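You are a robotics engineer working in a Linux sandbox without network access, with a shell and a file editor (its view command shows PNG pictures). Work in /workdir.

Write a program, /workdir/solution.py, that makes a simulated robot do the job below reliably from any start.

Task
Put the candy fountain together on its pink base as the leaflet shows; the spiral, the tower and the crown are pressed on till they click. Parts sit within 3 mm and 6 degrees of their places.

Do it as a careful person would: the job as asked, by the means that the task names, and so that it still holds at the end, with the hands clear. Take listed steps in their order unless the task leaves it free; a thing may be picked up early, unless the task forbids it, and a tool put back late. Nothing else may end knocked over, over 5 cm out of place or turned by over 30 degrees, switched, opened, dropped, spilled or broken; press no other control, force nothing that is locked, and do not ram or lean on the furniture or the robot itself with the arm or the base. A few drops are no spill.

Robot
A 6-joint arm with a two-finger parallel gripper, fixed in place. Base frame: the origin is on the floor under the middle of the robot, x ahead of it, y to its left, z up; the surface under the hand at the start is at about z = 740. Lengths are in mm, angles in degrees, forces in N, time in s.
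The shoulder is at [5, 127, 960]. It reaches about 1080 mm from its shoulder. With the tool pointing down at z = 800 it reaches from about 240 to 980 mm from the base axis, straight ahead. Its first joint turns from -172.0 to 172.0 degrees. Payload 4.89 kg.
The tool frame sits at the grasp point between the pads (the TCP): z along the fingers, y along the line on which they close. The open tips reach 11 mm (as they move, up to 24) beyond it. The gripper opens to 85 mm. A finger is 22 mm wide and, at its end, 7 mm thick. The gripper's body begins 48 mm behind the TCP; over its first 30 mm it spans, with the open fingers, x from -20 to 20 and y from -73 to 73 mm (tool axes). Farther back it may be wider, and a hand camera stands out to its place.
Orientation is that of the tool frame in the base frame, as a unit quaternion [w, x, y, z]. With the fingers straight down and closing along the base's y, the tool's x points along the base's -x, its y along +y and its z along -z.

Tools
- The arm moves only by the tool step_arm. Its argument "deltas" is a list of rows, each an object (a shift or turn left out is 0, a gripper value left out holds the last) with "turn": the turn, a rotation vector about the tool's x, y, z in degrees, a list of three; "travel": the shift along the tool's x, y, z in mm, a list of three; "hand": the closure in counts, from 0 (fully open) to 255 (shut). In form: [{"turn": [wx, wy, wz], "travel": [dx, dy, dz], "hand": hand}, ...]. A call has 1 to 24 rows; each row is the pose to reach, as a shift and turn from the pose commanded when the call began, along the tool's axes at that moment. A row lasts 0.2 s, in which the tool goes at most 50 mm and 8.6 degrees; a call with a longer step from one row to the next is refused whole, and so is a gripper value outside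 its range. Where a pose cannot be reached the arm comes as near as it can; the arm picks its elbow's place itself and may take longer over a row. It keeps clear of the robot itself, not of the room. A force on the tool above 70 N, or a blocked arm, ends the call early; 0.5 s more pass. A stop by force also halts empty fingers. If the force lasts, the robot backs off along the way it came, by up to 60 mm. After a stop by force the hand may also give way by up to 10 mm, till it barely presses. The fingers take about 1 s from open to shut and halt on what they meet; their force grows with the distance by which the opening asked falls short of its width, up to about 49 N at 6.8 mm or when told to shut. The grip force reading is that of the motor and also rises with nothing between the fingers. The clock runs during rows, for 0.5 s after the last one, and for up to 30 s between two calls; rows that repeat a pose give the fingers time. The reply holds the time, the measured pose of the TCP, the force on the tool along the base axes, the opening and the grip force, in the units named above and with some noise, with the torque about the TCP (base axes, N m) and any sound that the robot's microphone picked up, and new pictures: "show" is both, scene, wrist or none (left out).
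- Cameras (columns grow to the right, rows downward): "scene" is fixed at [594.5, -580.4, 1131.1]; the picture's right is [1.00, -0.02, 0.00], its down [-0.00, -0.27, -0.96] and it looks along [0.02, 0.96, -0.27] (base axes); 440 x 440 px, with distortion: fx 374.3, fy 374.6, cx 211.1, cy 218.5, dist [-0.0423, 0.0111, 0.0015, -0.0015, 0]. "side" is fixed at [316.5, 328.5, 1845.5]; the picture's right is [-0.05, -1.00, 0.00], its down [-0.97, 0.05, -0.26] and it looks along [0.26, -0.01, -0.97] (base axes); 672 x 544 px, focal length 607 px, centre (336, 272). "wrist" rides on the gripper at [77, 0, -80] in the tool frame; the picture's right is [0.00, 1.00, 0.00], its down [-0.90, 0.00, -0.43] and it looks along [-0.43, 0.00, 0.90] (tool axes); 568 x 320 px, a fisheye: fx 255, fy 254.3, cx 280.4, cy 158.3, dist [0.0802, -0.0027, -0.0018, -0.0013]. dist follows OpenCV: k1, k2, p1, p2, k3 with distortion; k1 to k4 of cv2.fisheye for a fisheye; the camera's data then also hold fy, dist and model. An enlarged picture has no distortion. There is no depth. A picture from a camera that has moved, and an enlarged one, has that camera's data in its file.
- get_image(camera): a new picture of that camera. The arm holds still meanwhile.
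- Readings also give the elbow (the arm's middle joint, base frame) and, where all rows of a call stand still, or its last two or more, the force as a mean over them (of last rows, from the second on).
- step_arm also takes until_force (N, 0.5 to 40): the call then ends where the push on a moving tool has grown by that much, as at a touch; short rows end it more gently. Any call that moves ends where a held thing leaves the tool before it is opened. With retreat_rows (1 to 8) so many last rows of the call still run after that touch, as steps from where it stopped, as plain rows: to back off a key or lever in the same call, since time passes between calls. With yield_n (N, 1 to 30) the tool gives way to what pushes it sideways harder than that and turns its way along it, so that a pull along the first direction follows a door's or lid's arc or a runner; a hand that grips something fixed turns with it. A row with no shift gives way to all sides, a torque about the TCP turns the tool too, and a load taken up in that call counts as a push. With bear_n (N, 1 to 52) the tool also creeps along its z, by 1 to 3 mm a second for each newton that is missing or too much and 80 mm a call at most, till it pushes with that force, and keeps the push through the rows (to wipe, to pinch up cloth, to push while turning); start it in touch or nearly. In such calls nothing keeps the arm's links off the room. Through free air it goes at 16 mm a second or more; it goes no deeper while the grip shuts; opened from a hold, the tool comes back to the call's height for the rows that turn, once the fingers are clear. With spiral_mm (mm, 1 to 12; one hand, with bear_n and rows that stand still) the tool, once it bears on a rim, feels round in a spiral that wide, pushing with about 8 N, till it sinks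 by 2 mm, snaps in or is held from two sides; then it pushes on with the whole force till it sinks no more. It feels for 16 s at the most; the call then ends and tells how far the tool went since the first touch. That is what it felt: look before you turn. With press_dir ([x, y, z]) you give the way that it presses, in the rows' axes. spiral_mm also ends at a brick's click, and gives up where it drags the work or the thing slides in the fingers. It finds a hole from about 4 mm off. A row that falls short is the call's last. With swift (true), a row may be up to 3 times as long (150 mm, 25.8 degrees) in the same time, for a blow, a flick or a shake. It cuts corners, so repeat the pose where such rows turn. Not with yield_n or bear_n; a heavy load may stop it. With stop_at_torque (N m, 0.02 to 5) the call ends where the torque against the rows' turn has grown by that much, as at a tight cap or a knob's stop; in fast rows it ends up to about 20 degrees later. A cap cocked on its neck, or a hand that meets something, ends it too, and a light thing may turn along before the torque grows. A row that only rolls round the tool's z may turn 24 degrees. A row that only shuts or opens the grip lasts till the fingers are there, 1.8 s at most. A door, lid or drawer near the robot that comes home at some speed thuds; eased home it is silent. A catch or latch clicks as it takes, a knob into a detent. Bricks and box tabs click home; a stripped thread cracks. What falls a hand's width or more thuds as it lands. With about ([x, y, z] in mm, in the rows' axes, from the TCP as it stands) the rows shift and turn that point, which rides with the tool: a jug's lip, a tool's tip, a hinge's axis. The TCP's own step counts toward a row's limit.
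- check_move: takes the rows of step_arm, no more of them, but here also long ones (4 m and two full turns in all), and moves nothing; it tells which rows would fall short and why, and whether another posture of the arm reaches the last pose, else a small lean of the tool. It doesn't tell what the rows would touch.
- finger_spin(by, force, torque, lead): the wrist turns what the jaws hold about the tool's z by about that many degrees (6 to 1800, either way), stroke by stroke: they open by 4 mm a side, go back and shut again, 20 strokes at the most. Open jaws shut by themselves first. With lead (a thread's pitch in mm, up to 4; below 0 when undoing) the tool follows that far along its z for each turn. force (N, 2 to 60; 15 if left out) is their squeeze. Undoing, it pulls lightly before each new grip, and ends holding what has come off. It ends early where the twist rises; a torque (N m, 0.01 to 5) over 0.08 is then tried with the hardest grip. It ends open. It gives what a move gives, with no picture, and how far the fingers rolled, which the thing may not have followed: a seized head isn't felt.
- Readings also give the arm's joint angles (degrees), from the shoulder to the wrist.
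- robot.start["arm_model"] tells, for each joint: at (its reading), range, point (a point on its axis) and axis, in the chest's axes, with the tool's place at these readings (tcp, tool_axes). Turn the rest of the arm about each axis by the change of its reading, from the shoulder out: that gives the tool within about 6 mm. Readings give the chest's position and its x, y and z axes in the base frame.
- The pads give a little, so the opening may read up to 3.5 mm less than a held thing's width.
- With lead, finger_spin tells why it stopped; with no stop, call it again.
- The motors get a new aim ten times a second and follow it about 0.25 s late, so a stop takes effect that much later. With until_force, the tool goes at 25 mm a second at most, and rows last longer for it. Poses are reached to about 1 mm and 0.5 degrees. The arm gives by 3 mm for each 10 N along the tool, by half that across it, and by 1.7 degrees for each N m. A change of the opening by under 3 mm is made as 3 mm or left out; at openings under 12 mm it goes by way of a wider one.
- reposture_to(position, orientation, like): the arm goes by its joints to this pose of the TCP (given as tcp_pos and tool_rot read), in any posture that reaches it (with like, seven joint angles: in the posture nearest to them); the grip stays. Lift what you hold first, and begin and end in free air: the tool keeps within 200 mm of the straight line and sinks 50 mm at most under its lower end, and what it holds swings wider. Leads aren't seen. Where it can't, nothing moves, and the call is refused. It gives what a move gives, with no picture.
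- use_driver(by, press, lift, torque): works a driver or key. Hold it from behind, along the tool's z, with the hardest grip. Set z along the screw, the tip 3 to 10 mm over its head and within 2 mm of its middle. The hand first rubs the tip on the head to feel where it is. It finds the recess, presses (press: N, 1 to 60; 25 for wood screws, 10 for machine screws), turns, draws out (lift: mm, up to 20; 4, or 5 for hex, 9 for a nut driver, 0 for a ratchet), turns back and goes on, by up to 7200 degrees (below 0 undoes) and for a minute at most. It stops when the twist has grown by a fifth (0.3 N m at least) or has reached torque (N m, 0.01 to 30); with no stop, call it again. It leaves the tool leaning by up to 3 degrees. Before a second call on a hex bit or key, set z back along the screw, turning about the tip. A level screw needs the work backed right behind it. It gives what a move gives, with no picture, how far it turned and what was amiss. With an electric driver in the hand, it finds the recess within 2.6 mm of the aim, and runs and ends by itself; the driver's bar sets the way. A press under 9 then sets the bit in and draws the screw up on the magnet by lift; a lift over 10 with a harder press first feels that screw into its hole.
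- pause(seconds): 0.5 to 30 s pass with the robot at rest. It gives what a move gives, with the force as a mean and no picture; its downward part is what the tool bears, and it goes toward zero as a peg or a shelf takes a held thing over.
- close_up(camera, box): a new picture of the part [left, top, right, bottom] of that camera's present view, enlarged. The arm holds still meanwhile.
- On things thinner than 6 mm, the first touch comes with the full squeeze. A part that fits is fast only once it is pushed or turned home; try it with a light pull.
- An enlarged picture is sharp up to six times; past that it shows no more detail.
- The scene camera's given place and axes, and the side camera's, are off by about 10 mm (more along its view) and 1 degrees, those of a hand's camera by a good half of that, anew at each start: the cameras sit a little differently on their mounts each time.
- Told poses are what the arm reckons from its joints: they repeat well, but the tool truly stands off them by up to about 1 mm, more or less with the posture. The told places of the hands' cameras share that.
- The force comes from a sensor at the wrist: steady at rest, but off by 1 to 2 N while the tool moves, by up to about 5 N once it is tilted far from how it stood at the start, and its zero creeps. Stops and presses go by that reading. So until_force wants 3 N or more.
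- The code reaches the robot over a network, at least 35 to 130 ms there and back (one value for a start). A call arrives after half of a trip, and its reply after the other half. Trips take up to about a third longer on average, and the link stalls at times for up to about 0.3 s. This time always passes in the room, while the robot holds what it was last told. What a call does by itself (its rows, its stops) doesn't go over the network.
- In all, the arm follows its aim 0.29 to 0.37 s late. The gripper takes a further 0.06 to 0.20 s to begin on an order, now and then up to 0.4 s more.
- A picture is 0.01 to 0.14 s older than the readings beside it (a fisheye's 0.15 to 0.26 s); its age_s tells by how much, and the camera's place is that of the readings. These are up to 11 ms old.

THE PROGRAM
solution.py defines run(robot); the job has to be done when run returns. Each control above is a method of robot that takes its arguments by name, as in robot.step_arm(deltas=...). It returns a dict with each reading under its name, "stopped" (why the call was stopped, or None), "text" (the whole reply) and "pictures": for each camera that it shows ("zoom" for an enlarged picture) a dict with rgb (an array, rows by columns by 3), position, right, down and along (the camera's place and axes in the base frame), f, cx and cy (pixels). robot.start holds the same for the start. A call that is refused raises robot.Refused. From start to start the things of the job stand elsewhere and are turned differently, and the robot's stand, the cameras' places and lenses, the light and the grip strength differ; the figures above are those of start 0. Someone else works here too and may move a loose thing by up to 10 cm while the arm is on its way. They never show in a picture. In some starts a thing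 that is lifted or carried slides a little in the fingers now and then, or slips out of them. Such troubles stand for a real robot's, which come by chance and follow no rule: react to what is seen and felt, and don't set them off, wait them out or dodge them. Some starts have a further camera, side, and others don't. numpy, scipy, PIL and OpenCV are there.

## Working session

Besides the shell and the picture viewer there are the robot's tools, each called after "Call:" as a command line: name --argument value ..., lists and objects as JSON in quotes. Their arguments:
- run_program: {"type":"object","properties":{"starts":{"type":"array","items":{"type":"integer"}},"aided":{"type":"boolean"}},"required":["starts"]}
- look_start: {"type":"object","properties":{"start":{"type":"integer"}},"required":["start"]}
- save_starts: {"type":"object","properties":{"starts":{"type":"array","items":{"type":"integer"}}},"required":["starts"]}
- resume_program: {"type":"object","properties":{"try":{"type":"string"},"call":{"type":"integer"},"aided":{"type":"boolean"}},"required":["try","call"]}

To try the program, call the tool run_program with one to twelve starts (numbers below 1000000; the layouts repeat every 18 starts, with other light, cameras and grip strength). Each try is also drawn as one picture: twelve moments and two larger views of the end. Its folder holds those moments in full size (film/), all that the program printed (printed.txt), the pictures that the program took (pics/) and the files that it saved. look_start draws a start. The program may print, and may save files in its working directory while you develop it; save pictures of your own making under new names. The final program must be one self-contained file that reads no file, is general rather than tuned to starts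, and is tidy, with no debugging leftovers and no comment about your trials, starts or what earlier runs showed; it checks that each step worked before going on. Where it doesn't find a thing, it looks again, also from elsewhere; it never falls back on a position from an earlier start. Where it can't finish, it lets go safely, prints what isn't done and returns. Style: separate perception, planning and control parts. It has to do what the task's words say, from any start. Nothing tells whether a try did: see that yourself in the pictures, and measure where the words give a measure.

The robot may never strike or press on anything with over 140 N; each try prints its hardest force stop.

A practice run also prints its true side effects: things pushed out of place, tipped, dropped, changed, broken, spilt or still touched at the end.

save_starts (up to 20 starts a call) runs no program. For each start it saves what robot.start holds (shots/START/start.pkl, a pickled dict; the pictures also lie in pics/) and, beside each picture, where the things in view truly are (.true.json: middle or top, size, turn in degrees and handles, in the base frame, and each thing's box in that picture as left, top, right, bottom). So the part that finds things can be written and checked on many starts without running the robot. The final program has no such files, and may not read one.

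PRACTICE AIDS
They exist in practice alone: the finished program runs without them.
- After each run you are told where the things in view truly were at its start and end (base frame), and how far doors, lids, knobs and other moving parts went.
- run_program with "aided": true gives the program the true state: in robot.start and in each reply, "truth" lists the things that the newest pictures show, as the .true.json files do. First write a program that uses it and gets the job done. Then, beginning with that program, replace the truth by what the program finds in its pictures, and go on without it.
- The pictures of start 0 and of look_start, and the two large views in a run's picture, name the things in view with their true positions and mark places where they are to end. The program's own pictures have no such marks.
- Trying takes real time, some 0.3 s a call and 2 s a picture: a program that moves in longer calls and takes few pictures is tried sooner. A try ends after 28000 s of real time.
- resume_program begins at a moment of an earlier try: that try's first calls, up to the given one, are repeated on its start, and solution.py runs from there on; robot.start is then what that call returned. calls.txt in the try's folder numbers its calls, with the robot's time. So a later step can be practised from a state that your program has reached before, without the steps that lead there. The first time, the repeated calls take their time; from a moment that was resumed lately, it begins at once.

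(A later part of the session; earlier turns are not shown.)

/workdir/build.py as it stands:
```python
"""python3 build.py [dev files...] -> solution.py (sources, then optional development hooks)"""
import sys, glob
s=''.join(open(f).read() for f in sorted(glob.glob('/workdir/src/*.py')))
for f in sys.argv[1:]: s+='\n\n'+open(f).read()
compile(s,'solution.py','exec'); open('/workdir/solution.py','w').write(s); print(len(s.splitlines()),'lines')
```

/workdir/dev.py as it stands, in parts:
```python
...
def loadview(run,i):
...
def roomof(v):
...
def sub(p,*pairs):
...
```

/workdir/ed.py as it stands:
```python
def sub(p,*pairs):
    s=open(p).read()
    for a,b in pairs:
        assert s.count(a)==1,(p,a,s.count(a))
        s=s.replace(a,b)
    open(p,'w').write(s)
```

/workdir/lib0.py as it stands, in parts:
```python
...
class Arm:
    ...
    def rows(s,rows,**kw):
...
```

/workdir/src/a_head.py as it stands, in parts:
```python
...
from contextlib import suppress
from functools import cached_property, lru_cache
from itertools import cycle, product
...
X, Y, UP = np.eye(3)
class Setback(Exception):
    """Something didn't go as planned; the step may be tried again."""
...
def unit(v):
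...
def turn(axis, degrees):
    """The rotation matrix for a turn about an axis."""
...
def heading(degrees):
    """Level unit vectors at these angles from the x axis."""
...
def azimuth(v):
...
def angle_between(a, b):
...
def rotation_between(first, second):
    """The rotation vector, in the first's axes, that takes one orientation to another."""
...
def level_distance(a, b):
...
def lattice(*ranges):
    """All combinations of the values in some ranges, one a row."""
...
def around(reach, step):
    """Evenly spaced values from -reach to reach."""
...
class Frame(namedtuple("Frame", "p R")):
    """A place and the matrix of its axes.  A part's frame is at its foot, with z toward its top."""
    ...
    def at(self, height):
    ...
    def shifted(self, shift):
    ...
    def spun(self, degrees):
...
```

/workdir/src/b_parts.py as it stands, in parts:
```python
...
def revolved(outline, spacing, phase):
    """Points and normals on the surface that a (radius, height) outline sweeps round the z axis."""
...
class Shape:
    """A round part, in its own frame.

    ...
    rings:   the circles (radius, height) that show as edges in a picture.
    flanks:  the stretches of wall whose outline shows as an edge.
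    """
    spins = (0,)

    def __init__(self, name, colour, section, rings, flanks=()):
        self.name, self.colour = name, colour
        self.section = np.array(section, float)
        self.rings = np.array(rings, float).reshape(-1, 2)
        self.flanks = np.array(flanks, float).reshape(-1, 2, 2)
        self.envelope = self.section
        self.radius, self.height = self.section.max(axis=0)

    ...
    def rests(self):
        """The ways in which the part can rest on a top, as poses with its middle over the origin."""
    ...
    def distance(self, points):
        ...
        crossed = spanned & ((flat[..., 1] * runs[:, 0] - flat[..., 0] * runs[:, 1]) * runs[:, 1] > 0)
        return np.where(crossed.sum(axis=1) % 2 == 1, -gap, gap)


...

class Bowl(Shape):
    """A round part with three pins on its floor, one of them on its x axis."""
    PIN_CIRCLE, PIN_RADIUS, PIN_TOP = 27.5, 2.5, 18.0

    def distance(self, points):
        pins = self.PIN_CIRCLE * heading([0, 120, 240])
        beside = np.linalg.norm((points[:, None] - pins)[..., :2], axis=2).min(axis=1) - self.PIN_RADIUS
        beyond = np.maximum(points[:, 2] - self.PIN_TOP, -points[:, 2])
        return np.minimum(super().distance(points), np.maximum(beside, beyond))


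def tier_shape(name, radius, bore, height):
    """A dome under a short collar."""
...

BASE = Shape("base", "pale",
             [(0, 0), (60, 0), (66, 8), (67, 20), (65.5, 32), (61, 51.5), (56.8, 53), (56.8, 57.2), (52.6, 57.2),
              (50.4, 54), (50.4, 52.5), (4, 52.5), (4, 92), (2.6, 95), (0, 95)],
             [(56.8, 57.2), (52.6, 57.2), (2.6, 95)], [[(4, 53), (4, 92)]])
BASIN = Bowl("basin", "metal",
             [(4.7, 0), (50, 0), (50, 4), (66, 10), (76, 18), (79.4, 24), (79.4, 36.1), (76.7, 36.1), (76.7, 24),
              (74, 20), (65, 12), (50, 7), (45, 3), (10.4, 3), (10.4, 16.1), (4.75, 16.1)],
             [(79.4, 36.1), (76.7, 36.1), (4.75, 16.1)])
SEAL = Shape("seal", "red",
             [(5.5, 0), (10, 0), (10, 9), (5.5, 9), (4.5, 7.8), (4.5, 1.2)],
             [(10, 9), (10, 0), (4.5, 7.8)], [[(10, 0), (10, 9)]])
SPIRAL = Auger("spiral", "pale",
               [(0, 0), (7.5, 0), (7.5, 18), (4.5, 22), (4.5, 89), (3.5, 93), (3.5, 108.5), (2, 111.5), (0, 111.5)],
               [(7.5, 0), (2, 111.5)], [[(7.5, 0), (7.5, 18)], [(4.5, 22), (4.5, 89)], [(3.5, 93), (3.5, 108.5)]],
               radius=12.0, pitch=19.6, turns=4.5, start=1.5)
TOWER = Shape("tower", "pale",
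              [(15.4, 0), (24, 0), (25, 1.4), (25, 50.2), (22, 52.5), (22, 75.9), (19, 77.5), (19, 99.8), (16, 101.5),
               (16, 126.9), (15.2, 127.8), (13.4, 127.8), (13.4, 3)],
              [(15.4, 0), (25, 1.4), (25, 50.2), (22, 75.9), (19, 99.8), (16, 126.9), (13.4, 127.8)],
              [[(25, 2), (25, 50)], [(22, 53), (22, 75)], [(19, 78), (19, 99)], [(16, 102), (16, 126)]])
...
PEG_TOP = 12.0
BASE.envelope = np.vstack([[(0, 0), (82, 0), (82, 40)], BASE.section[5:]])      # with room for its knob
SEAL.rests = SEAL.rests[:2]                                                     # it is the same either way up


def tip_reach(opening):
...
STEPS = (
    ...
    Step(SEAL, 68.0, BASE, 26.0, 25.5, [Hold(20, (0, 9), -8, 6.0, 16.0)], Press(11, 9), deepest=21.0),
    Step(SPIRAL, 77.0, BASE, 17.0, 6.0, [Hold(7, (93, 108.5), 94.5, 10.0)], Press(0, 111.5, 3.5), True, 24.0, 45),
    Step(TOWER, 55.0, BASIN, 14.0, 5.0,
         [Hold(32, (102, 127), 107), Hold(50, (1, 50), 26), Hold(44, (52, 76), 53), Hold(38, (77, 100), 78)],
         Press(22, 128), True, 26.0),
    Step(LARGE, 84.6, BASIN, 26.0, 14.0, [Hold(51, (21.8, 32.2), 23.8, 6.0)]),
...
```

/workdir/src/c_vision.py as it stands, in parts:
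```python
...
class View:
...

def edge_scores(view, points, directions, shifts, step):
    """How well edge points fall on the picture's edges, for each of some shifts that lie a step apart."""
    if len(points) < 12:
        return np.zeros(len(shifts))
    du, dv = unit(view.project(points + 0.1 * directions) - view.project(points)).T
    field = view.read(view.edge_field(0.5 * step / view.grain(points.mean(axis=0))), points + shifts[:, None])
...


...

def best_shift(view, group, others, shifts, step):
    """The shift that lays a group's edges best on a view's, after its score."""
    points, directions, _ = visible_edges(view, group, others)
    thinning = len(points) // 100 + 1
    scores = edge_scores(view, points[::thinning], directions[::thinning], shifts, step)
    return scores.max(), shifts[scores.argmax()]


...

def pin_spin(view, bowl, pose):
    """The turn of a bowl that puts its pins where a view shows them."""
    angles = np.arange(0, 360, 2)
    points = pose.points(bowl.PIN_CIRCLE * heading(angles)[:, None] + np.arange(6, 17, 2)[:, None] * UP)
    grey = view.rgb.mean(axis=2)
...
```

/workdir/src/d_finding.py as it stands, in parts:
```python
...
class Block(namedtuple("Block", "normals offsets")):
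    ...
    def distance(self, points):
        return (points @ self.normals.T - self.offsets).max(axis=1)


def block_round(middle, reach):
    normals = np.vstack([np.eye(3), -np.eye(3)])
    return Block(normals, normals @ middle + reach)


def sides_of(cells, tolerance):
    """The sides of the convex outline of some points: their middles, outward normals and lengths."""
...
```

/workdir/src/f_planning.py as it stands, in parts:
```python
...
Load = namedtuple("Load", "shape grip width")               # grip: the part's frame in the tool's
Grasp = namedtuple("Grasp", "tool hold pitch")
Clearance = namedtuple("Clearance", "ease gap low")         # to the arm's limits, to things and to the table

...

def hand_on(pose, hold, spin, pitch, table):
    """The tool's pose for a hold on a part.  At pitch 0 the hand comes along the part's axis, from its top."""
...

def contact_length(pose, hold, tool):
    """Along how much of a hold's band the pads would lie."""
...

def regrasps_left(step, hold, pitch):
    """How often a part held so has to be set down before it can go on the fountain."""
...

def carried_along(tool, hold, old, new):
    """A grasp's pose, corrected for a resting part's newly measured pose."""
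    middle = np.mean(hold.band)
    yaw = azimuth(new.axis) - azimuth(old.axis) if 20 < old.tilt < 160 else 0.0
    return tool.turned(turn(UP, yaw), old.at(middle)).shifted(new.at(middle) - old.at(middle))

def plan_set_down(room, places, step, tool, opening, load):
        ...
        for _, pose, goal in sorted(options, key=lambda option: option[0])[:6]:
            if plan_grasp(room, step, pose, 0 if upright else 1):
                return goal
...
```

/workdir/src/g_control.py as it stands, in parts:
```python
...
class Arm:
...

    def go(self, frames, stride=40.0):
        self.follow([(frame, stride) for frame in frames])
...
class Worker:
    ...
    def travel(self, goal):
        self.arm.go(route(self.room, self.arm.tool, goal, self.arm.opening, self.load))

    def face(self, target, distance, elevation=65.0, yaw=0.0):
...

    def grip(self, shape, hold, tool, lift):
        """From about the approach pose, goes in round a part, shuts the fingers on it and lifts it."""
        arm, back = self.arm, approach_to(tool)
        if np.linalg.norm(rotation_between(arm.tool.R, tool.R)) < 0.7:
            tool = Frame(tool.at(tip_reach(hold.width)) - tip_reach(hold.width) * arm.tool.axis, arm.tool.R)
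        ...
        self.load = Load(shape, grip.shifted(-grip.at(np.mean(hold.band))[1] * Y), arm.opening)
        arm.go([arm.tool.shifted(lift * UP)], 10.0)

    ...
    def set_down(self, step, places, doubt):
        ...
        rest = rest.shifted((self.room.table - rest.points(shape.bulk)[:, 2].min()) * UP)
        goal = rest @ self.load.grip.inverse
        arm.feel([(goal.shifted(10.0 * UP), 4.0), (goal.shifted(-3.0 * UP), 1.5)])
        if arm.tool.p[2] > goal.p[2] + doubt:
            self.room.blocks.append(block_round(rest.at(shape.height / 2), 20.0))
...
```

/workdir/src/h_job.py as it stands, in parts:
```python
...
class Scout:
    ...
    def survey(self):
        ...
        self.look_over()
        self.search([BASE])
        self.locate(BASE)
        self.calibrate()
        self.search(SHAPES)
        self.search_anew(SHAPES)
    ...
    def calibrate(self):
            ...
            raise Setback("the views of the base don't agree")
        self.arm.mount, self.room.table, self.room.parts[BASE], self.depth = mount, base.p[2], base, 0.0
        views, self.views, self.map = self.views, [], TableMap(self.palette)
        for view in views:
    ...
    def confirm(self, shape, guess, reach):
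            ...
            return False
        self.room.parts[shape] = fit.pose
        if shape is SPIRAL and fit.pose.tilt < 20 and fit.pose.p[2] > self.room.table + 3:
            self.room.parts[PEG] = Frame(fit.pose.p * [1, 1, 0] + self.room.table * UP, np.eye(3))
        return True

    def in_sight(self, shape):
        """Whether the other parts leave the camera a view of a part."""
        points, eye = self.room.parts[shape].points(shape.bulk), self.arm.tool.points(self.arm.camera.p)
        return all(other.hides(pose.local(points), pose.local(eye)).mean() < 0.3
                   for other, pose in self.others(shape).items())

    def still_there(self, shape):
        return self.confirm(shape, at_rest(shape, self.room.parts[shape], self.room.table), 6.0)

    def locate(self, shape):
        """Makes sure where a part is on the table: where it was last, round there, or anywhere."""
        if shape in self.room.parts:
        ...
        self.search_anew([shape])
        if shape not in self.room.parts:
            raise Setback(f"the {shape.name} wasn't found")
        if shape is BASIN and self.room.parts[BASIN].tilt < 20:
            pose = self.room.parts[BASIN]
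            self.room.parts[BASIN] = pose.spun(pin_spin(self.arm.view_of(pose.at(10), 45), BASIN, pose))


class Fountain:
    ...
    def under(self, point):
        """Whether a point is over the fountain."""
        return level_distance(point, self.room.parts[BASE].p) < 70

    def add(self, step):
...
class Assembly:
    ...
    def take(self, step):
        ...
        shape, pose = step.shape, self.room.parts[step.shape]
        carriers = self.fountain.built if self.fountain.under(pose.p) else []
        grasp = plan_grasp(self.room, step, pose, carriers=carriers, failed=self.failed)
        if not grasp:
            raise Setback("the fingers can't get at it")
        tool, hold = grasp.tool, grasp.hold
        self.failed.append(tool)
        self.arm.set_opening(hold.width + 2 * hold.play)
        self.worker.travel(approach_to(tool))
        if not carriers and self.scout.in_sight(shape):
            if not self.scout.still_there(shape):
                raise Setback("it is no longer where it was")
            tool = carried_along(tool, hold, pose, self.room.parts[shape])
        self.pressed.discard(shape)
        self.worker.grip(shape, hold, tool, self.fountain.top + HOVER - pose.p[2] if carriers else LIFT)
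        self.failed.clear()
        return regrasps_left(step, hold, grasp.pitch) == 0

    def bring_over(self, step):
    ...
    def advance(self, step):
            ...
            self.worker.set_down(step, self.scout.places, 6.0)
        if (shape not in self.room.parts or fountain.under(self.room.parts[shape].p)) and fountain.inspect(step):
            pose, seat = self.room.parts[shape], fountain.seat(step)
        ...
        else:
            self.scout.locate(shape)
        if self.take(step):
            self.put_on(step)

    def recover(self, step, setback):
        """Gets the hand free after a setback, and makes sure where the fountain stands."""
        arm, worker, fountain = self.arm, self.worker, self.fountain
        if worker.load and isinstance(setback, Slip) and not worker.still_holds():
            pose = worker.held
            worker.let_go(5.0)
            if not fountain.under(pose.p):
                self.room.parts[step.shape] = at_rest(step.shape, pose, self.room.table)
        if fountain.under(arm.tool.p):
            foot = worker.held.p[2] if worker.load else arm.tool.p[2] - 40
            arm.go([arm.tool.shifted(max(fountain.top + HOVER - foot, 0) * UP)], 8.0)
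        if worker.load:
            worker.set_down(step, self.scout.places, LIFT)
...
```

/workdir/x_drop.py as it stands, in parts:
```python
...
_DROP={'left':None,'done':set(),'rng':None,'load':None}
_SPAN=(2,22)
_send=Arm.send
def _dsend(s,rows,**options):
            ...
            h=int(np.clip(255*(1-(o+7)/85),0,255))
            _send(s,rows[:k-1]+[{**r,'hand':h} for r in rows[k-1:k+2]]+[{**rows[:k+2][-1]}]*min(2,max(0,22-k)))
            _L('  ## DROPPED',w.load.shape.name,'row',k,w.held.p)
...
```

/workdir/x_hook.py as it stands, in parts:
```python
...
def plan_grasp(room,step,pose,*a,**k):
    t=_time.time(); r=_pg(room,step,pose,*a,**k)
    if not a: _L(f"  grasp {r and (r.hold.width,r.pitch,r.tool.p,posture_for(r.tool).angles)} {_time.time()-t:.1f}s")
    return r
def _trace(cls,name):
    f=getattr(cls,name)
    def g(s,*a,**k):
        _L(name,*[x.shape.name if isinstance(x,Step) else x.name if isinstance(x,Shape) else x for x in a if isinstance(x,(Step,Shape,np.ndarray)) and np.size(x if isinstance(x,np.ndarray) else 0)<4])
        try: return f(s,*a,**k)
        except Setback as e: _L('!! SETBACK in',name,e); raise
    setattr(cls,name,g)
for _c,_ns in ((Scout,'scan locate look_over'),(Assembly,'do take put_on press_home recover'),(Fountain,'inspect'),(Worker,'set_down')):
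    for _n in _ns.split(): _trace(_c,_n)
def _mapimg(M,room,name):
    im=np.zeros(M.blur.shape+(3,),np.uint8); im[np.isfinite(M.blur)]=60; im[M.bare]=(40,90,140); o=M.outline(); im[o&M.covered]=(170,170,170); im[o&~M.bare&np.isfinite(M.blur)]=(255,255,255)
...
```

View /workdir/view/a.png

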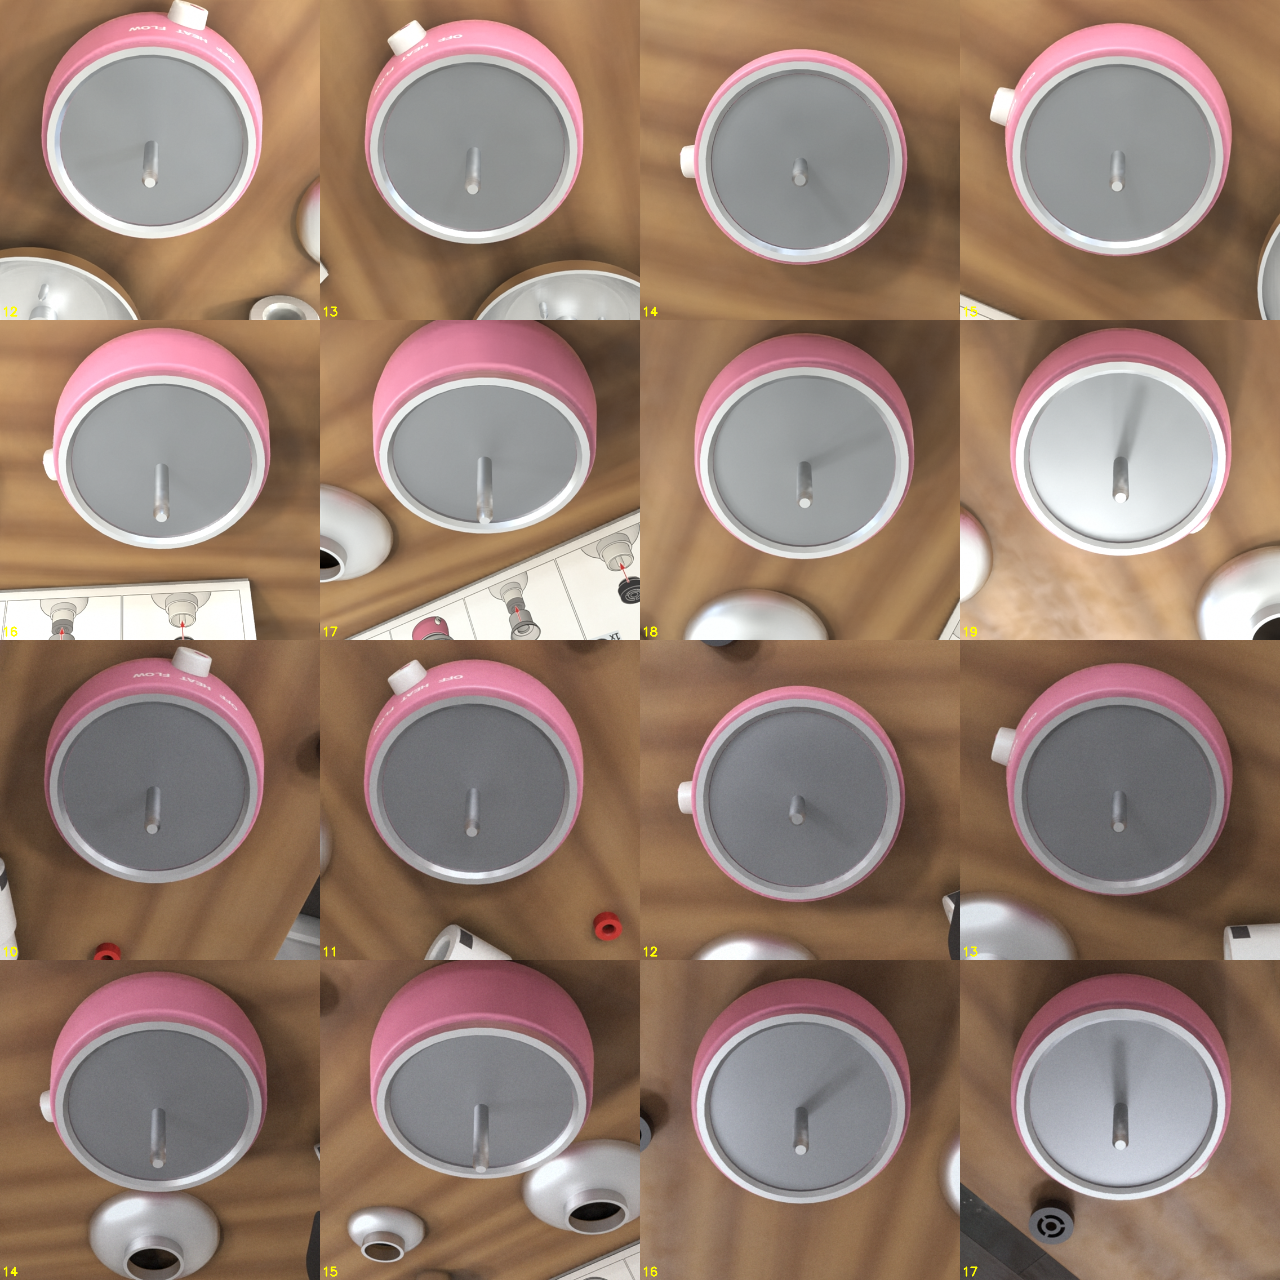

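```bash
cd /workdir && cp -r src src_024 && python3 - <<'E'
from ed import sub
sub('src/b_parts.py',
("""    flanks:  the stretches of wall whose outline shows as an edge.
    \"\"\"
    spins = (0,)

    def __init__(self, name, colour, section, rings, flanks=()):
""","""    flanks:  the stretches of wall whose outline shows as an edge.
    studs:   what stands out from it, as balls (x, y, z, radius).
    \"\"\"
    spins = (0,)

    def __init__(self, name, colour, section, rings, flanks=(), studs=()):
"""),
("""        self.envelope = self.section
""","""        self.studs = np.array(studs, float).reshape(-1, 4)
        self.envelope = self.section
"""),
("""        return np.where(crossed.sum(axis=1) % 2 == 1, -gap, gap)
""","""        to_studs = np.linalg.norm(points[:, None] - self.studs[:, :3], axis=2) - self.studs[:, 3]
        return np.column_stack([np.where(crossed.sum(axis=1) % 2 == 1, -gap, gap), to_studs]).min(axis=1)
"""),
('''class Bowl(Shape):
    """A round part with three pins on its floor, one of them on its x axis."""
    PIN_CIRCLE, PIN_RADIUS, PIN_TOP = 27.5, 2.5, 18.0

    def distance(self, points):
        pins = self.PIN_CIRCLE * heading([0, 120, 240])
        beside = np.linalg.norm((points[:, None] - pins)[..., :2], axis=2).min(axis=1) - self.PIN_RADIUS
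        beyond = np.maximum(points[:, 2] - self.PIN_TOP, -points[:, 2])
        return np.minimum(super().distance(points), np.maximum(beside, beyond))


''',''),
("""BASE = Shape("base", "pale",""","""KNOB = (68.0, 0.0, 20.0, 15.0)      # on the base's side
PIN_CIRCLE = 27.5                   # the basin has three pins on its floor
PINS = [(*PIN_CIRCLE * heading(angle)[:2], height, 2.5) for angle in (0, 120, 240) for height in range(4, 17, 2)]

BASE = Shape("base", "pale","""),
("[[(4, 53), (4, 92)]])","[[(4, 53), (4, 92)]], [KNOB])"),
("""BASIN = Bowl("basin", "metal",
             [(4.7, 0), (50, 0), (50, 4), (66, 10), (76, 18), (79.4, 24), (79.4, 36.1), (76.7, 36.1), (76.7, 24),
              (74, 20), (65, 12), (50, 7), (45, 3), (10.4, 3), (10.4, 16.1), (4.75, 16.1)],
             [(79.4, 36.1), (76.7, 36.1), (4.75, 16.1)])""","""BASIN = Shape("basin", "metal",
              [(4.7, 0), (50, 0), (50, 4), (66, 10), (76, 18), (79.4, 24), (79.4, 36.1), (76.7, 36.1), (76.7, 24),
               (74, 20), (65, 12), (50, 7), (45, 3), (10.4, 3), (10.4, 16.1), (4.75, 16.1)],
              [(79.4, 36.1), (76.7, 36.1), (4.75, 16.1)], studs=PINS)"""),
("""BASE.envelope = np.vstack([[(0, 0), (82, 0), (82, 40)], BASE.section[5:]])      # with room for its knob
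SEAL.rests = SEAL.rests[:2]                                                     # it is the same either way up
""","""SEAL.rests = SEAL.rests[:2]     # it is the same either way up
"""),
("""    Step(SPIRAL, 77.0, BASE, 17.0, 6.0, [Hold(7, (93, 108.5), 94.5, 10.0)], Press(0, 111.5, 3.5), True, 24.0, 45),
""","""    Step(SPIRAL, 77.0, BASE, 17.0, 6.0,
         [Hold(7, (93, 108.5), 94.5, 10.0), *(Hold(24, (low, low + 22), low, 5.0) for low in (15, 40, 65))],
         Press(0, 111.5, 3.5), True, 24.0, 45),
"""))
sub('src/c_vision.py',
('''def pin_spin(view, bowl, pose):
    """The turn of a bowl that puts its pins where a view shows them."""
    angles = np.arange(0, 360, 2)
    points = pose.points(bowl.PIN_CIRCLE * heading''','''def knob_spin(views, pose):
    """The turn of the base that puts its white knob where some views show it."""
    angles = np.arange(0, 360, 3)
    points = pose.points((KNOB[0] + 3) * heading(angles) + (KNOB[2] + 6) * UP)
    seen = np.array([unhidden(view, points, {BASE: pose}) for view in views])
    whiteness = np.array([view.read(view.rgb.min(axis=2), points[None])[0] for view in views])
    strength = (whiteness * seen).sum(axis=0) / (seen.sum(axis=0) + 0.5)
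    return float(angles[ndimage.gaussian_filter1d(strength, 2.0, mode="wrap").argmax()])


def pin_spin(view, pose):
    """The turn of the basin that puts its pins where a view shows them."""
    angles = np.arange(0, 360, 2)
    points = pose.points(PIN_CIRCLE * heading'''))
sub('src/d_finding.py',
("""        return (points @ self.normals.T - self.offsets).max(axis=1)
""","""        return (points @ self.normals.T - self.offsets).max(axis=1)

    def cut_back(self, points):
        \"\"\"The block with a face moved in, as little as it takes to leave some points outside.\"\"\"
        if self.distance(points).min() > 0:
            return self
        depths = self.offsets - (points @ self.normals.T).min(axis=0)
        return Block(self.normals, self.offsets - np.where(depths == depths.min(), depths, 0.0))
"""))
open('src/d_finding.py','a').write('''

def perches(shape, stack, step):
    """How a part can come to lie on a stack of upright parts: tilts toward x, each with places for its weight.

    The places count from the stack's axis; the rest follow by turning round it.
    """
    skyline = np.zeros(250)
    for other, pose in stack.items():
        for start, end in zip(other.envelope, np.roll(other.envelope, -1, axis=0)):
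            radii, heights = np.linspace(start, end, 100).T
            np.maximum.at(skyline, np.round(radii).astype(int), pose.p[2] + heights)
    places = lattice(around(75.0, step), around(75.0, step))
    places = places[np.linalg.norm(places, axis=1) < 78]
    points = revolved(shape.envelope, min(shape.size / 6, 4.0), 0.0)[0] - shape.balance * UP
    tilts, levels = np.arange(0, 181, 6 if shape.size > 50 else 10), []
    for tilt in tilts:
        turned = points @ turn(Y, tilt).T
        radii = np.linalg.norm(places[:, None] + turned[:, :2], axis=2)
        levels.append((skyline[np.round(radii).astype(int)] - turned[:, 2]).max(axis=1))
    steady = np.array(levels) < ndimage.minimum_filter1d(levels, 3, axis=0) + 0.3
    return [(tilt, np.column_stack([places, level])[keep]) for tilt, level, keep in zip(tilts, levels, steady)]


def spot_fallen(views, masks, shape, stack):
    """Looks for a part that lies anyhow on a stack of upright parts, in views from several sides."""
    step, axis, ranked = (3.0 if shape.size > 25 else 2.0), stack[BASE].p * [1, 1, 0], []
    for (tilt, places), yaw in product(perches(shape, stack, step), range(0, 360, 6 if shape.size > 50 else 12)):
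        if not len(places) or (yaw and tilt in (0, 180)):
            continue
        shifts = (places - places.mean(axis=0)) @ turn(UP, yaw).T
        guess = Frame(axis, turn(UP, yaw)) @ Frame(places.mean(axis=0), turn(Y, tilt)) @ Frame(-shape.balance * UP, np.eye(3))
        colour = np.mean([colour_share(view, mask, shape, guess, {}, shifts) for view, mask in zip(views, masks)], axis=0)
        shifts, colour = shifts[colour > 0.5], colour[colour > 0.5]
        for spin in shape.spins[::3] if len(shifts) else ():
            scores = colour / 2 + np.mean([shift_scores(view, {shape: guess.spun(spin)}, {}, shifts, step)
                                           for view in views], axis=0)
            ranked.append((scores.max(), guess.spun(spin).shifted(shifts[scores.argmax()])))
    fits = []
    for _, guess in sorted(ranked, key=lambda entry: -entry[0])[:30]:
        group, match, count = refine(views, {shape: guess}, stack, np.array([5, 5, 5, 10, 10, 10.0]), 2 * step)
        fits.append(Fit(group[shape], match, count))
    return max((fit for fit in fits if fit.count > 60), key=lambda fit: fit.match, default=None)
''')
sub('src/c_vision.py',
('''def best_shift(view, group, others, shifts, step):
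    """The shift that lays a group's edges best on a view's, after its score."""
    points, directions, _ = visible_edges(view, group, others)
    thinning = len(points) // 100 + 1
    scores = edge_scores(view, points[::thinning], directions[::thinning], shifts, step)
    return''','''def best_shift(view, group, others, shifts, step):
    """The shift that lays a group's edges best on a view's, after its score."""
    scores = shift_scores(view, group, others, shifts, step)
    return'''),
('''def edge_scores(view, points, directions, shifts, step):
    """How well edge points fall on the picture's edges, for each of some shifts that lie a step apart."""
    if len(points) < 12:
        return np.zeros(len(shifts))
''','''def shift_scores(view, group, others, shifts, step):
    """How well a group's edges fall on the picture's, for each of some shifts that lie a step apart."""
    points, directions, _ = visible_edges(view, group, others)
    if len(points) < 12:
        return np.zeros(len(shifts))
    points, directions = points[::len(points) // 100 + 1], directions[::len(points) // 100 + 1]
'''))
s=open('src/f_planning.py').read()
a=s.index('def hand_on('); b=s.index('def contact_length(')
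s=s[:a]+'''def hand_on(pose, hold, spin, pitch, inset, floor):
    """The tool's pose for a hold on a part.  At pitch 0 the hand comes along the part's axis, from its top.

    The fingertips are shifted by an inset, in the tool's axes, and kept over the floor that the part rests on.
    """
    lean = abs(np.sin(np.radians(pitch)))
    axes = pose.R @ tool_down(spin) @ turn(Y, pitch)
    across = unit(axes[:, 2] - (axes[:, 2] @ pose.axis) * pose.axis)
    tips = pose.at(hold.low + 11 * lean) + min(10.0, 25 * lean) * across + axes @ inset
    lowest = tips[2] - np.abs(axes[2, :2]) @ [11, hold.width / 2 + hold.play + 7.5]
    return Frame(tips + max(floor + 1.5 - lowest, 0.0) * UP - tip_reach(hold.width) * axes[:, 2], axes)


'''+s[b:]
a=s.index('def regrasps_left('); b=s.index('def carried_along(')
s=s[:a]+'''def grasps_on(step, pose, table, tight):
    """The grasps on a part that the arm can take.  In a tight spot the hand opens less and leans more."""
    threaded = pose.tilt < 20 and pose.p[2] > table + 5
    floor = max(pose.points(step.shape.bulk)[:, 2].min(), table)
    if pose.tilt > 20:
        pose = Frame(pose.p, turn(UP, azimuth(pose.axis)) @ turn(Y, pose.tilt))
    pitches = [pitch for pitch in range(-135, 136, 15) if abs(abs(pitch) - pose.tilt) <= 55]
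    insets = (0 * X, -7 * X, 7 * X, -6 * UP) if tight else (0 * X,)
    for usual, pitch, spin, inset in product(step.holds, pitches, range(0, 360, 10), insets):
        regrasps = 0 if usual is step.holds[0] and abs(pitch) <= step.steepest else 1 if abs(pitch) <= 45 else 2
        for hold in (usual, usual._replace(play=2.2)) if tight else (usual,):
            tool = hand_on(pose, hold, spin, pitch, inset, floor)
            if (tool.tilt > 125 and abs(tool.R[2, 1]) < (0.78 if tight else 0.4) and posture_for(tool).ease > 0
                    and contact_length(pose, hold, tool) >= min(4.0, 0.6 * np.ptp(hold.band))):
                yield Grasp(tool, hold, regrasps, LIFT * (UP if threaded else tool.axis / tool.axis[2]))


def merit_of(grasp, room, shape, pose, tight):
    """How good a grasp is, for the room round the hand, the pads' contact and the arm's ease; None if it is unfit."""
    tool, hold = grasp.tool, grasp.hold
    opening = hold.width + 2 * hold.play
    own_gap = gap_to(shape, pose, placed_hand(Frame(tool.at(-3.0), tool.R), opening))
    if own_gap < 0.4 or gap_to(shape, pose, placed_hand(tool, hold.width + 3)) < -0.3:
        return None
    ease = gap = np.inf
    for frame in (tool, approach_to(tool), tool.shifted(grasp.lift)):
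        free = room.clearance(frame, opening, apart=[shape])
        if free.ease < 0 or free.gap < (0.0 if tight else 4.0) or free.low < 0.5:
            return None
        ease, gap = min(ease, free.ease), min(gap, free.gap)
    return (2 * min(gap, 20) + 8 * min(own_gap, gap, 4) + min(ease, 12) + min(contact_length(pose, hold, tool), 10)
            - 0.1 * abs(posture_for(tool).angles[3]) - 0.5 * (180 - tool.tilt) - 60 * abs(tool.R[2, 1]))


def best_grasp(room, step, pose, most_regrasps=2, tight=False, failed=()):
    """The best of the grasps that leave the fewest regrasps, or None.  One that has failed twice is left out."""
    grasps = list(grasps_on(step, pose, room.table, tight))
    for regrasps in range(most_regrasps + 1):
        options = []
        for grasp in (grasp for grasp in grasps if grasp.regrasps == regrasps):
            merit = merit_of(grasp, room, step.shape, pose, tight)
            failures = sum(np.linalg.norm(rotation_between(grasp.tool.R, other.R)) < 14 for other in failed)
            if merit is not None and failures < 2:
                options.append((merit - 15 * failures, grasp))
        if options:
            return max(options, key=lambda option: option[0])[1]
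    return None


def plan_grasp(room, step, pose, failed):
    """How to take a part where it is: with room to spare if that can be, else close by what is next to it."""
    snug = copy(room)
    snug.blocks = [block.cut_back(pose.points(step.shape.bulk)) for block in room.blocks]
    grasp = best_grasp(room, step, pose, failed=failed) or best_grasp(snug, step, pose, tight=True, failed=failed)
    if not grasp:
        raise Setback("the fingers can't get at it")
    return grasp


'''+s[b:]
open('src/f_planning.py','w').write(s)
sub('src/f_planning.py',
("""Grasp = namedtuple("Grasp", "tool hold pitch")
""","""Grasp = namedtuple("Grasp", "tool hold regrasps lift")      # regrasps: how often it has to be set down again
"""),
("if plan_grasp(room, step, pose, 0 if upright else 1):","if best_grasp(room, step, pose, 0 if upright else 1):"))
sub('src/a_head.py',("from functools","from copy import copy\nfrom functools"))
sub('src/g_control.py',
("""        self.arm.go(route(self.room, self.arm.tool, goal, self.arm.opening, self.load))
""","""        self.arm.go(route(self.room, self.arm.tool, goal, self.arm.opening, self.load), 14.0 if self.load else 40.0)
"""),
("    def go(self, frames, stride=40.0):","    def go(self, frames, stride):"),
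('''    def grip(self, shape, hold, tool, lift):
        """From about the approach pose, goes in round a part, shuts the fingers on it and lifts it."""
        arm, back = self.arm, approach_to(tool)
''','''    def grip(self, shape, grasp):
        """From about the approach pose, goes in round a part, shuts the fingers on it and lifts it."""
        arm, tool, hold, back = self.arm, grasp.tool, grasp.hold, approach_to(grasp.tool)
'''),
("        arm.go([arm.tool.shifted(lift * UP)], 10.0)","        arm.go([arm.tool.shifted(grasp.lift)], 10.0)"),
("""        goal = rest @ self.load.grip.inverse
""","""        goal = rest @ self.load.grip.inverse
        goal = goal.shifted(max(-self.room.clearance(goal, arm.opening).low, 0.0) * UP)     # the fingers may touch first
"""))
sub('src/h_job.py',
("""        self.arm.mount, self.room.table, self.room.parts[BASE], self.depth = mount, base.p[2], base, 0.0
""","""        self.arm.mount, self.room.table, self.depth = mount, base.p[2], 0.0
        self.room.parts[BASE] = base.spun(knob_spin(views, base))
"""),
("""        self.search([BASE])
        self.locate(BASE)
""","""        self.search([BASE])
        if not self.locate(BASE):
            raise Setback("the base wasn't found")
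"""),
("""        self.room.parts[shape] = fit.pose
        if shape is SPIRAL""","""        self.room.parts[shape] = fit.pose if fit.pose.tilt < 20 else at_rest(shape, fit.pose, self.room.table)
        if shape is SPIRAL"""),
('''        """Makes sure where a part is on the table: where it was last, round there, or anywhere."""''',
 '''        """Finds a part on the table: where it was last, round there, or anywhere.  Tells whether it did."""'''),
("""        if shape not in self.room.parts:
            raise Setback(f"the {shape.name} wasn't found")
        if shape is BASIN and self.room.parts[BASIN].tilt < 20:
            pose = self.room.parts[BASIN]
            self.room.parts[BASIN] = pose.spun(pin_spin(self.arm.view_of(pose.at(10), 45), BASIN, pose))
""","""        pose = self.room.parts.get(shape)
        if pose and shape is BASIN and pose.tilt < 20:
            self.room.parts[BASIN] = pose.spun(pin_spin(self.arm.view_of(pose.at(10), 45), pose))
        return pose is not None
"""),
("""        return level_distance(point, self.room.parts[BASE].p) < 70
""","""        return level_distance(point, self.room.parts[BASE].p) < BASIN.radius and point[2] > self.room.table + 45

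    def bears(self, shape):
        \"\"\"Whether a part was on the fountain when last seen.\"\"\"
        return shape in self.room.parts and self.under(self.room.parts[shape].at(shape.height / 2))
"""),
("""            self.room.parts[shape] = fit.pose
        return there
""","""            self.room.parts[shape] = fit.pose
        return there

    def search(self, shape):
        \"\"\"Looks from several sides for a part that has fallen on the fountain.  Tells whether it is there.\"\"\"
        middle, views = self.room.parts[BASE].at(0.3 * (self.top - self.room.table) + 55), []
        for elevation, yaw in ((60, -100), (80, 0), (60, 100)):
            self.worker.face(middle, 270, elevation, yaw)
            views.append(self.arm.view_of(middle, 115))
        masks = [self.scout.palette.masks(view) for view in views]
        fit = spot_fallen(views, masks, shape, {part: self.room.parts[part] for part in self.built})
        there = fit is not None and fit.match > LIKELY
        if there:
            self.room.parts[shape] = fit.pose
        return there
"""),
("""        carriers = self.fountain.built if self.fountain.under(pose.p) else []
        grasp = plan_grasp(self.room, step, pose, carriers=carriers, failed=self.failed)
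        if not grasp:
            raise Setback("the fingers can't get at it")
        tool, hold = grasp.tool, grasp.hold
        self.failed.append(tool)
        self.arm.set_opening(hold.width + 2 * hold.play)
        self.worker.travel(approach_to(tool))
        if not carriers and self.scout.in_sight(shape):
            if not self.scout.still_there(shape):
                raise Setback("it is no longer where it was")
            tool = carried_along(tool, hold, pose, self.room.parts[shape])
        self.pressed.discard(shape)
        self.worker.grip(shape, hold, tool, self.fountain.top + HOVER - pose.p[2] if carriers else LIFT)
        self.failed.clear()
        return regrasps_left(step, hold, grasp.pitch) == 0
""","""        grasp = plan_grasp(self.room, step, pose, self.failed)
        self.failed.append(grasp.tool)
        self.arm.set_opening(grasp.hold.width + 2 * grasp.hold.play)
        self.worker.travel(approach_to(grasp.tool))
        if not self.fountain.bears(shape) and self.scout.in_sight(shape):
            if not self.scout.still_there(shape):
                raise Setback("it is no longer where it was")
            grasp = carried_along(grasp, pose, self.room.parts[shape])
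        self.pressed.discard(shape)
        self.worker.grip(shape, grasp)
        self.failed.clear()
        self.rise_clear()
        return grasp.regrasps == 0

    def rise_clear(self):
        \"\"\"Where the hand is over the fountain, raises it and its load above the top.\"\"\"
        arm, load = self.arm, self.worker.load
        if self.fountain.under(arm.tool.p):
            foot = self.worker.held.points(load.shape.bulk)[:, 2].min() if load else arm.tool.p[2] - 40
            arm.go([arm.tool.shifted(max(self.fountain.top + HOVER - foot, 0) * UP)], 8.0)
"""),
("""        if (shape not in self.room.parts or fountain.under(self.room.parts[shape].p)) and fountain.inspect(step):""",
 """        if (shape not in self.room.parts or fountain.bears(shape)) and fountain.inspect(step):"""),
("""        else:
            self.scout.locate(shape)
""","""        elif not (self.scout.locate(shape) or fountain.search(shape)):
            raise Setback("it wasn't found")
"""),
("""        arm, worker, fountain = self.arm, self.worker, self.fountain
        if worker.load and isinstance(setback, Slip) and not worker.still_holds():
            pose = worker.held
            worker.let_go(5.0)
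            if not fountain.under(pose.p):
                self.room.parts[step.shape] = at_rest(step.shape, pose, self.room.table)
        if fountain.under(arm.tool.p):
            foot = worker.held.p[2] if worker.load else arm.tool.p[2] - 40
            arm.go([arm.tool.shifted(max(fountain.top + HOVER - foot, 0) * UP)], 8.0)
""","""        worker, fountain, shape = self.worker, self.fountain, step.shape
        if worker.load and isinstance(setback, Slip) and not worker.still_holds():
            worker.let_go(5.0)
            if not fountain.bears(shape):
                self.room.parts[shape] = at_rest(shape, self.room.parts[shape], self.room.table)
        self.rise_clear()
"""))
sub('src/f_planning.py',
('''def carried_along(tool, hold, old, new):
    """A grasp's pose, corrected for a resting part's newly measured pose."""
    middle = np.mean(hold.band)
''','''def carried_along(grasp, old, new):
    """A grasp, corrected for a resting part's newly measured pose."""
    middle = np.mean(grasp.hold.band)
'''),
("    return tool.turned(turn(UP, yaw), old.at(middle)).shifted(new.at(middle) - old.at(middle))",
 "    tool = grasp.tool.turned(turn(UP, yaw), old.at(middle)).shifted(new.at(middle) - old.at(middle))\n    return grasp._replace(tool=tool)"))
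sub('x_hook.py',
("""    t=_time.time(); r=_pg(room,step,pose,*a,**k)
    if not a: _L(f"  grasp {r and (r.hold.width,r.pitch,r.tool.p,posture_for(r.tool).angles)} {_time.time()-t:.1f}s")
    return r
""","""    t=_time.time(); r=_pg(room,step,pose,*a,**k)
    _L(f"  grasp w{r.hold.width} play{r.hold.play} re{r.regrasps} pitch {angle_between(-r.tool.axis,pose.axis):.0f} slant {180-r.tool.tilt:.0f} gap {room.clearance(r.tool,r.hold.width+2*r.hold.play,apart=[step.shape]).gap:.1f}",r.tool.p,f"{_time.time()-t:.1f}s")
    return r
_sf=spot_fallen
def spot_fallen(views,masks,shape,stack):
    t=_time.time(); r=_sf(views,masks,shape,stack)
    _L(f"  v{views[0].id} fallen {shape.name}",r and f"m={r.match:.2f} n={r.count} {r.pose.p} tilt {r.pose.tilt:.1f} {_tr(shape,r.pose)}",f"{_time.time()-t:.0f}s")
    for v in views if r else (): _ov(v,{shape:r.pose},stack,f"v{v.id} fallen {r.match:.2f}")
    return r
_ks=knob_spin
def knob_spin(views,pose):
    r=_ks(views,pose); t=_S['truth'].get('fountain base'); _L('  knob',r,t and round((r-t['yaw'])%360)); return r
"""))
E
grep -n "edge_scores\|regrasps_left\|Bowl" src/*.py x_*.py
cat > t21.py <<'E'
from dev import *
import re
for run in sorted(glob.glob('runs/022*'))+sorted(glob.glob('runs/024*')):
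    run=run[5:]; L=open(f'runs/{run}/log.txt').read().split('\n')
    k=[i for i,l in enumerate(L) if 'calibrate' in l][0]; i0=int(re.findall(r'v(\d+)',' '.join(L[:k]))[-1])
    after=loadview(run,int(re.findall(r'v(\d+)',' '.join(L[k:]))[0]))
    V=[loadview(run,i) for i in range(i0+1,i0+9)]
    for v in V: v.remount(after.d['mount'])
    b=after.parts[BASE]; print(round((knob_spin(V,Frame(b.p,np.eye(3)))-after.d['truth']['fountain base']['yaw'])%360),end=' ')
print()
def show(room,step,pose):
    t=time.time()
    try: r=plan_grasp(room,step,pose,[]); print(step.shape.name,f"w{r.hold.width} play{r.hold.play} re{r.regrasps} pitch {angle_between(-r.tool.axis,pose.axis):.0f} slant {180-r.tool.tilt:.0f} gap {room.clearance(r.tool,r.hold.width+2*r.hold.play,apart=[step.shape]).gap:.1f}",'%.1fs'%(time.time()-t))
    except Setback as e: print(step.shape.name,e,'%.1fs'%(time.time()-t))
v=loadview('024_start209',91); r=roomof(v); print([round(b.distance(r.parts[TOWER].points(TOWER.bulk)).min()) for b in r.blocks]); show(r,STEPS[3],r.parts[TOWER])
v=loadview('024_start207',60); r=roomof(v); b=r.parts[BASE]
for rad in (90,80,76.5):
  for az in (0,100,180): show(r,STEPS[1],Frame(b.p+rad*heading(az),np.eye(3)))
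for rad in (22,35,50): show(r,STEPS[1],Frame(b.p+rad*heading(30)+(55+4*(rad>45))*UP,np.eye(3)))
E
python3 t21.py
```

```text
267 272 271 272 270 267 272 270 270 272 269 271 270 272 269 272 270 270 
[281, -19, 145, 1043, 1358]
tower w32 play7.0 re2 pitch 90 slant 40 gap 0.7 3.0s
seal w20 play6.0 re1 pitch 15 slant 15 gap 7.0 4.7s
seal w20 play6.0 re1 pitch 30 slant 30 gap 6.1 0.6s
seal w20 play6.0 re1 pitch 30 slant 30 gap 6.1 0.7s
seal w20 play6.0 re1 pitch 15 slant 15 gap 0.6 4.5s
seal w20 play6.0 re1 pitch 45 slant 45 gap 2.7 4.2s
seal w20 play6.0 re1 pitch 45 slant 45 gap 2.7 4.2s
seal the fingers can't get at it 4.6s
seal the fingers can't get at it 4.3s
seal the fingers can't get at it 4.3s
seal w20 play6.0 re0 pitch 0 slant 0 gap 2.1 1.8s
seal w20 play2.2 re0 pitch 0 slant 0 gap 1.7 1.6s
seal w20 play2.2 re1 pitch 15 slant 15 gap 2.7 4.5s
```

```bash
cd /workdir && cat > t22.py <<'E'
from dev import *
v=loadview('024_start207',60); r=roomof(v); b=r.parts[BASE]; print(r.parts[BASIN].p-b.p,b.p[2],r.table)
pose=Frame(b.p+76.5*heading(100),np.eye(3)); out=[]
for g in grasps_on(STEPS[1],pose,r.table,True):
    op=g.hold.width+2*g.hold.play; h=placed_hand(g.tool,op)
    out.append((min(gap_to(BASE,b,h),gap_to(BASIN,r.parts[BASIN],h)),gap_to(BASE,b,h),gap_to(BASIN,r.parts[BASIN],h),180-g.tool.tilt,op,contact_length(pose,g.hold,g.tool)))
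print(np.array(sorted(out)[::-1][:8]))
E
python3 t22.py
```

```text
[-0.35  0.14 52.  ] 740.8227080944482 740.8700859081266
[[-0.41  1.42 -0.41 15.   24.4   4.05]
 [-0.41  1.42 -0.41 15.   24.4   4.05]
 [-0.45  2.24 -0.45 15.   32.    4.05]
 [-0.45  2.24 -0.45 15.   32.    4.05]
 [-0.71 -0.71 20.4  45.   32.    4.05]
 [-0.71 -0.71 20.4  45.   32.    4.05]
 [-0.86 -0.4  -0.86 15.   24.4   4.05]
 [-0.86 -0.4  -0.86 15.   24.4   4.05]]
```

```bash
cd /workdir && python3 - <<'E'
from ed import sub
sub('src/f_planning.py',
("free.gap < (0.0 if tight else 4.0)","free.gap < (-1.0 if tight else 4.0)"),
(">= min(4.0, 0.6 * np.ptp(hold.band))):",">= min(2.5 if tight else 4.0, 0.6 * np.ptp(hold.band))):"))
sub('x_drop.py',("_SPAN=(2,22)","_SPAN=(2,28)"),("_send(s,rows[:k-1]+[{**r,'hand':h} for r in rows[k-1:k+2]]+[{**rows[:k+2][-1]}]*min(2,max(0,22-k)))","_send(s,(rows[:k-1]+[{**r,'hand':h} for r in rows[k-1:k+2]]+[{**rows[:k+2][-1]}]*2)[:24])"))
E
python3 t21.py | tail -12; python3 build.py x_hook.py x_drop.py
```

```text
seal w20 play2.2 re0 pitch 0 slant 0 gap -0.7 1.9s
seal w20 play6.0 re1 pitch 30 slant 30 gap 6.1 0.6s
seal w20 play6.0 re1 pitch 30 slant 30 gap 6.1 0.6s
seal w20 play2.2 re0 pitch 0 slant 0 gap -0.8 1.8s
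seal w20 play6.0 re0 pitch 0 slant 0 gap -0.9 1.6s
seal w20 play6.0 re0 pitch 0 slant 0 gap -1.0 1.5s
seal w20 play6.0 re1 pitch 15 slant 15 gap -0.8 5.1s
seal w20 play2.2 re1 pitch 15 slant 15 gap -0.4 4.5s
seal w20 play2.2 re1 pitch 15 slant 15 gap -0.2 4.6s
seal w20 play6.0 re0 pitch 0 slant 0 gap 2.1 1.9s
seal w20 play2.2 re0 pitch 0 slant 0 gap 1.7 1.9s
seal w20 play2.2 re0 pitch 0 slant 0 gap -0.1 2.1s
2066 lines
```

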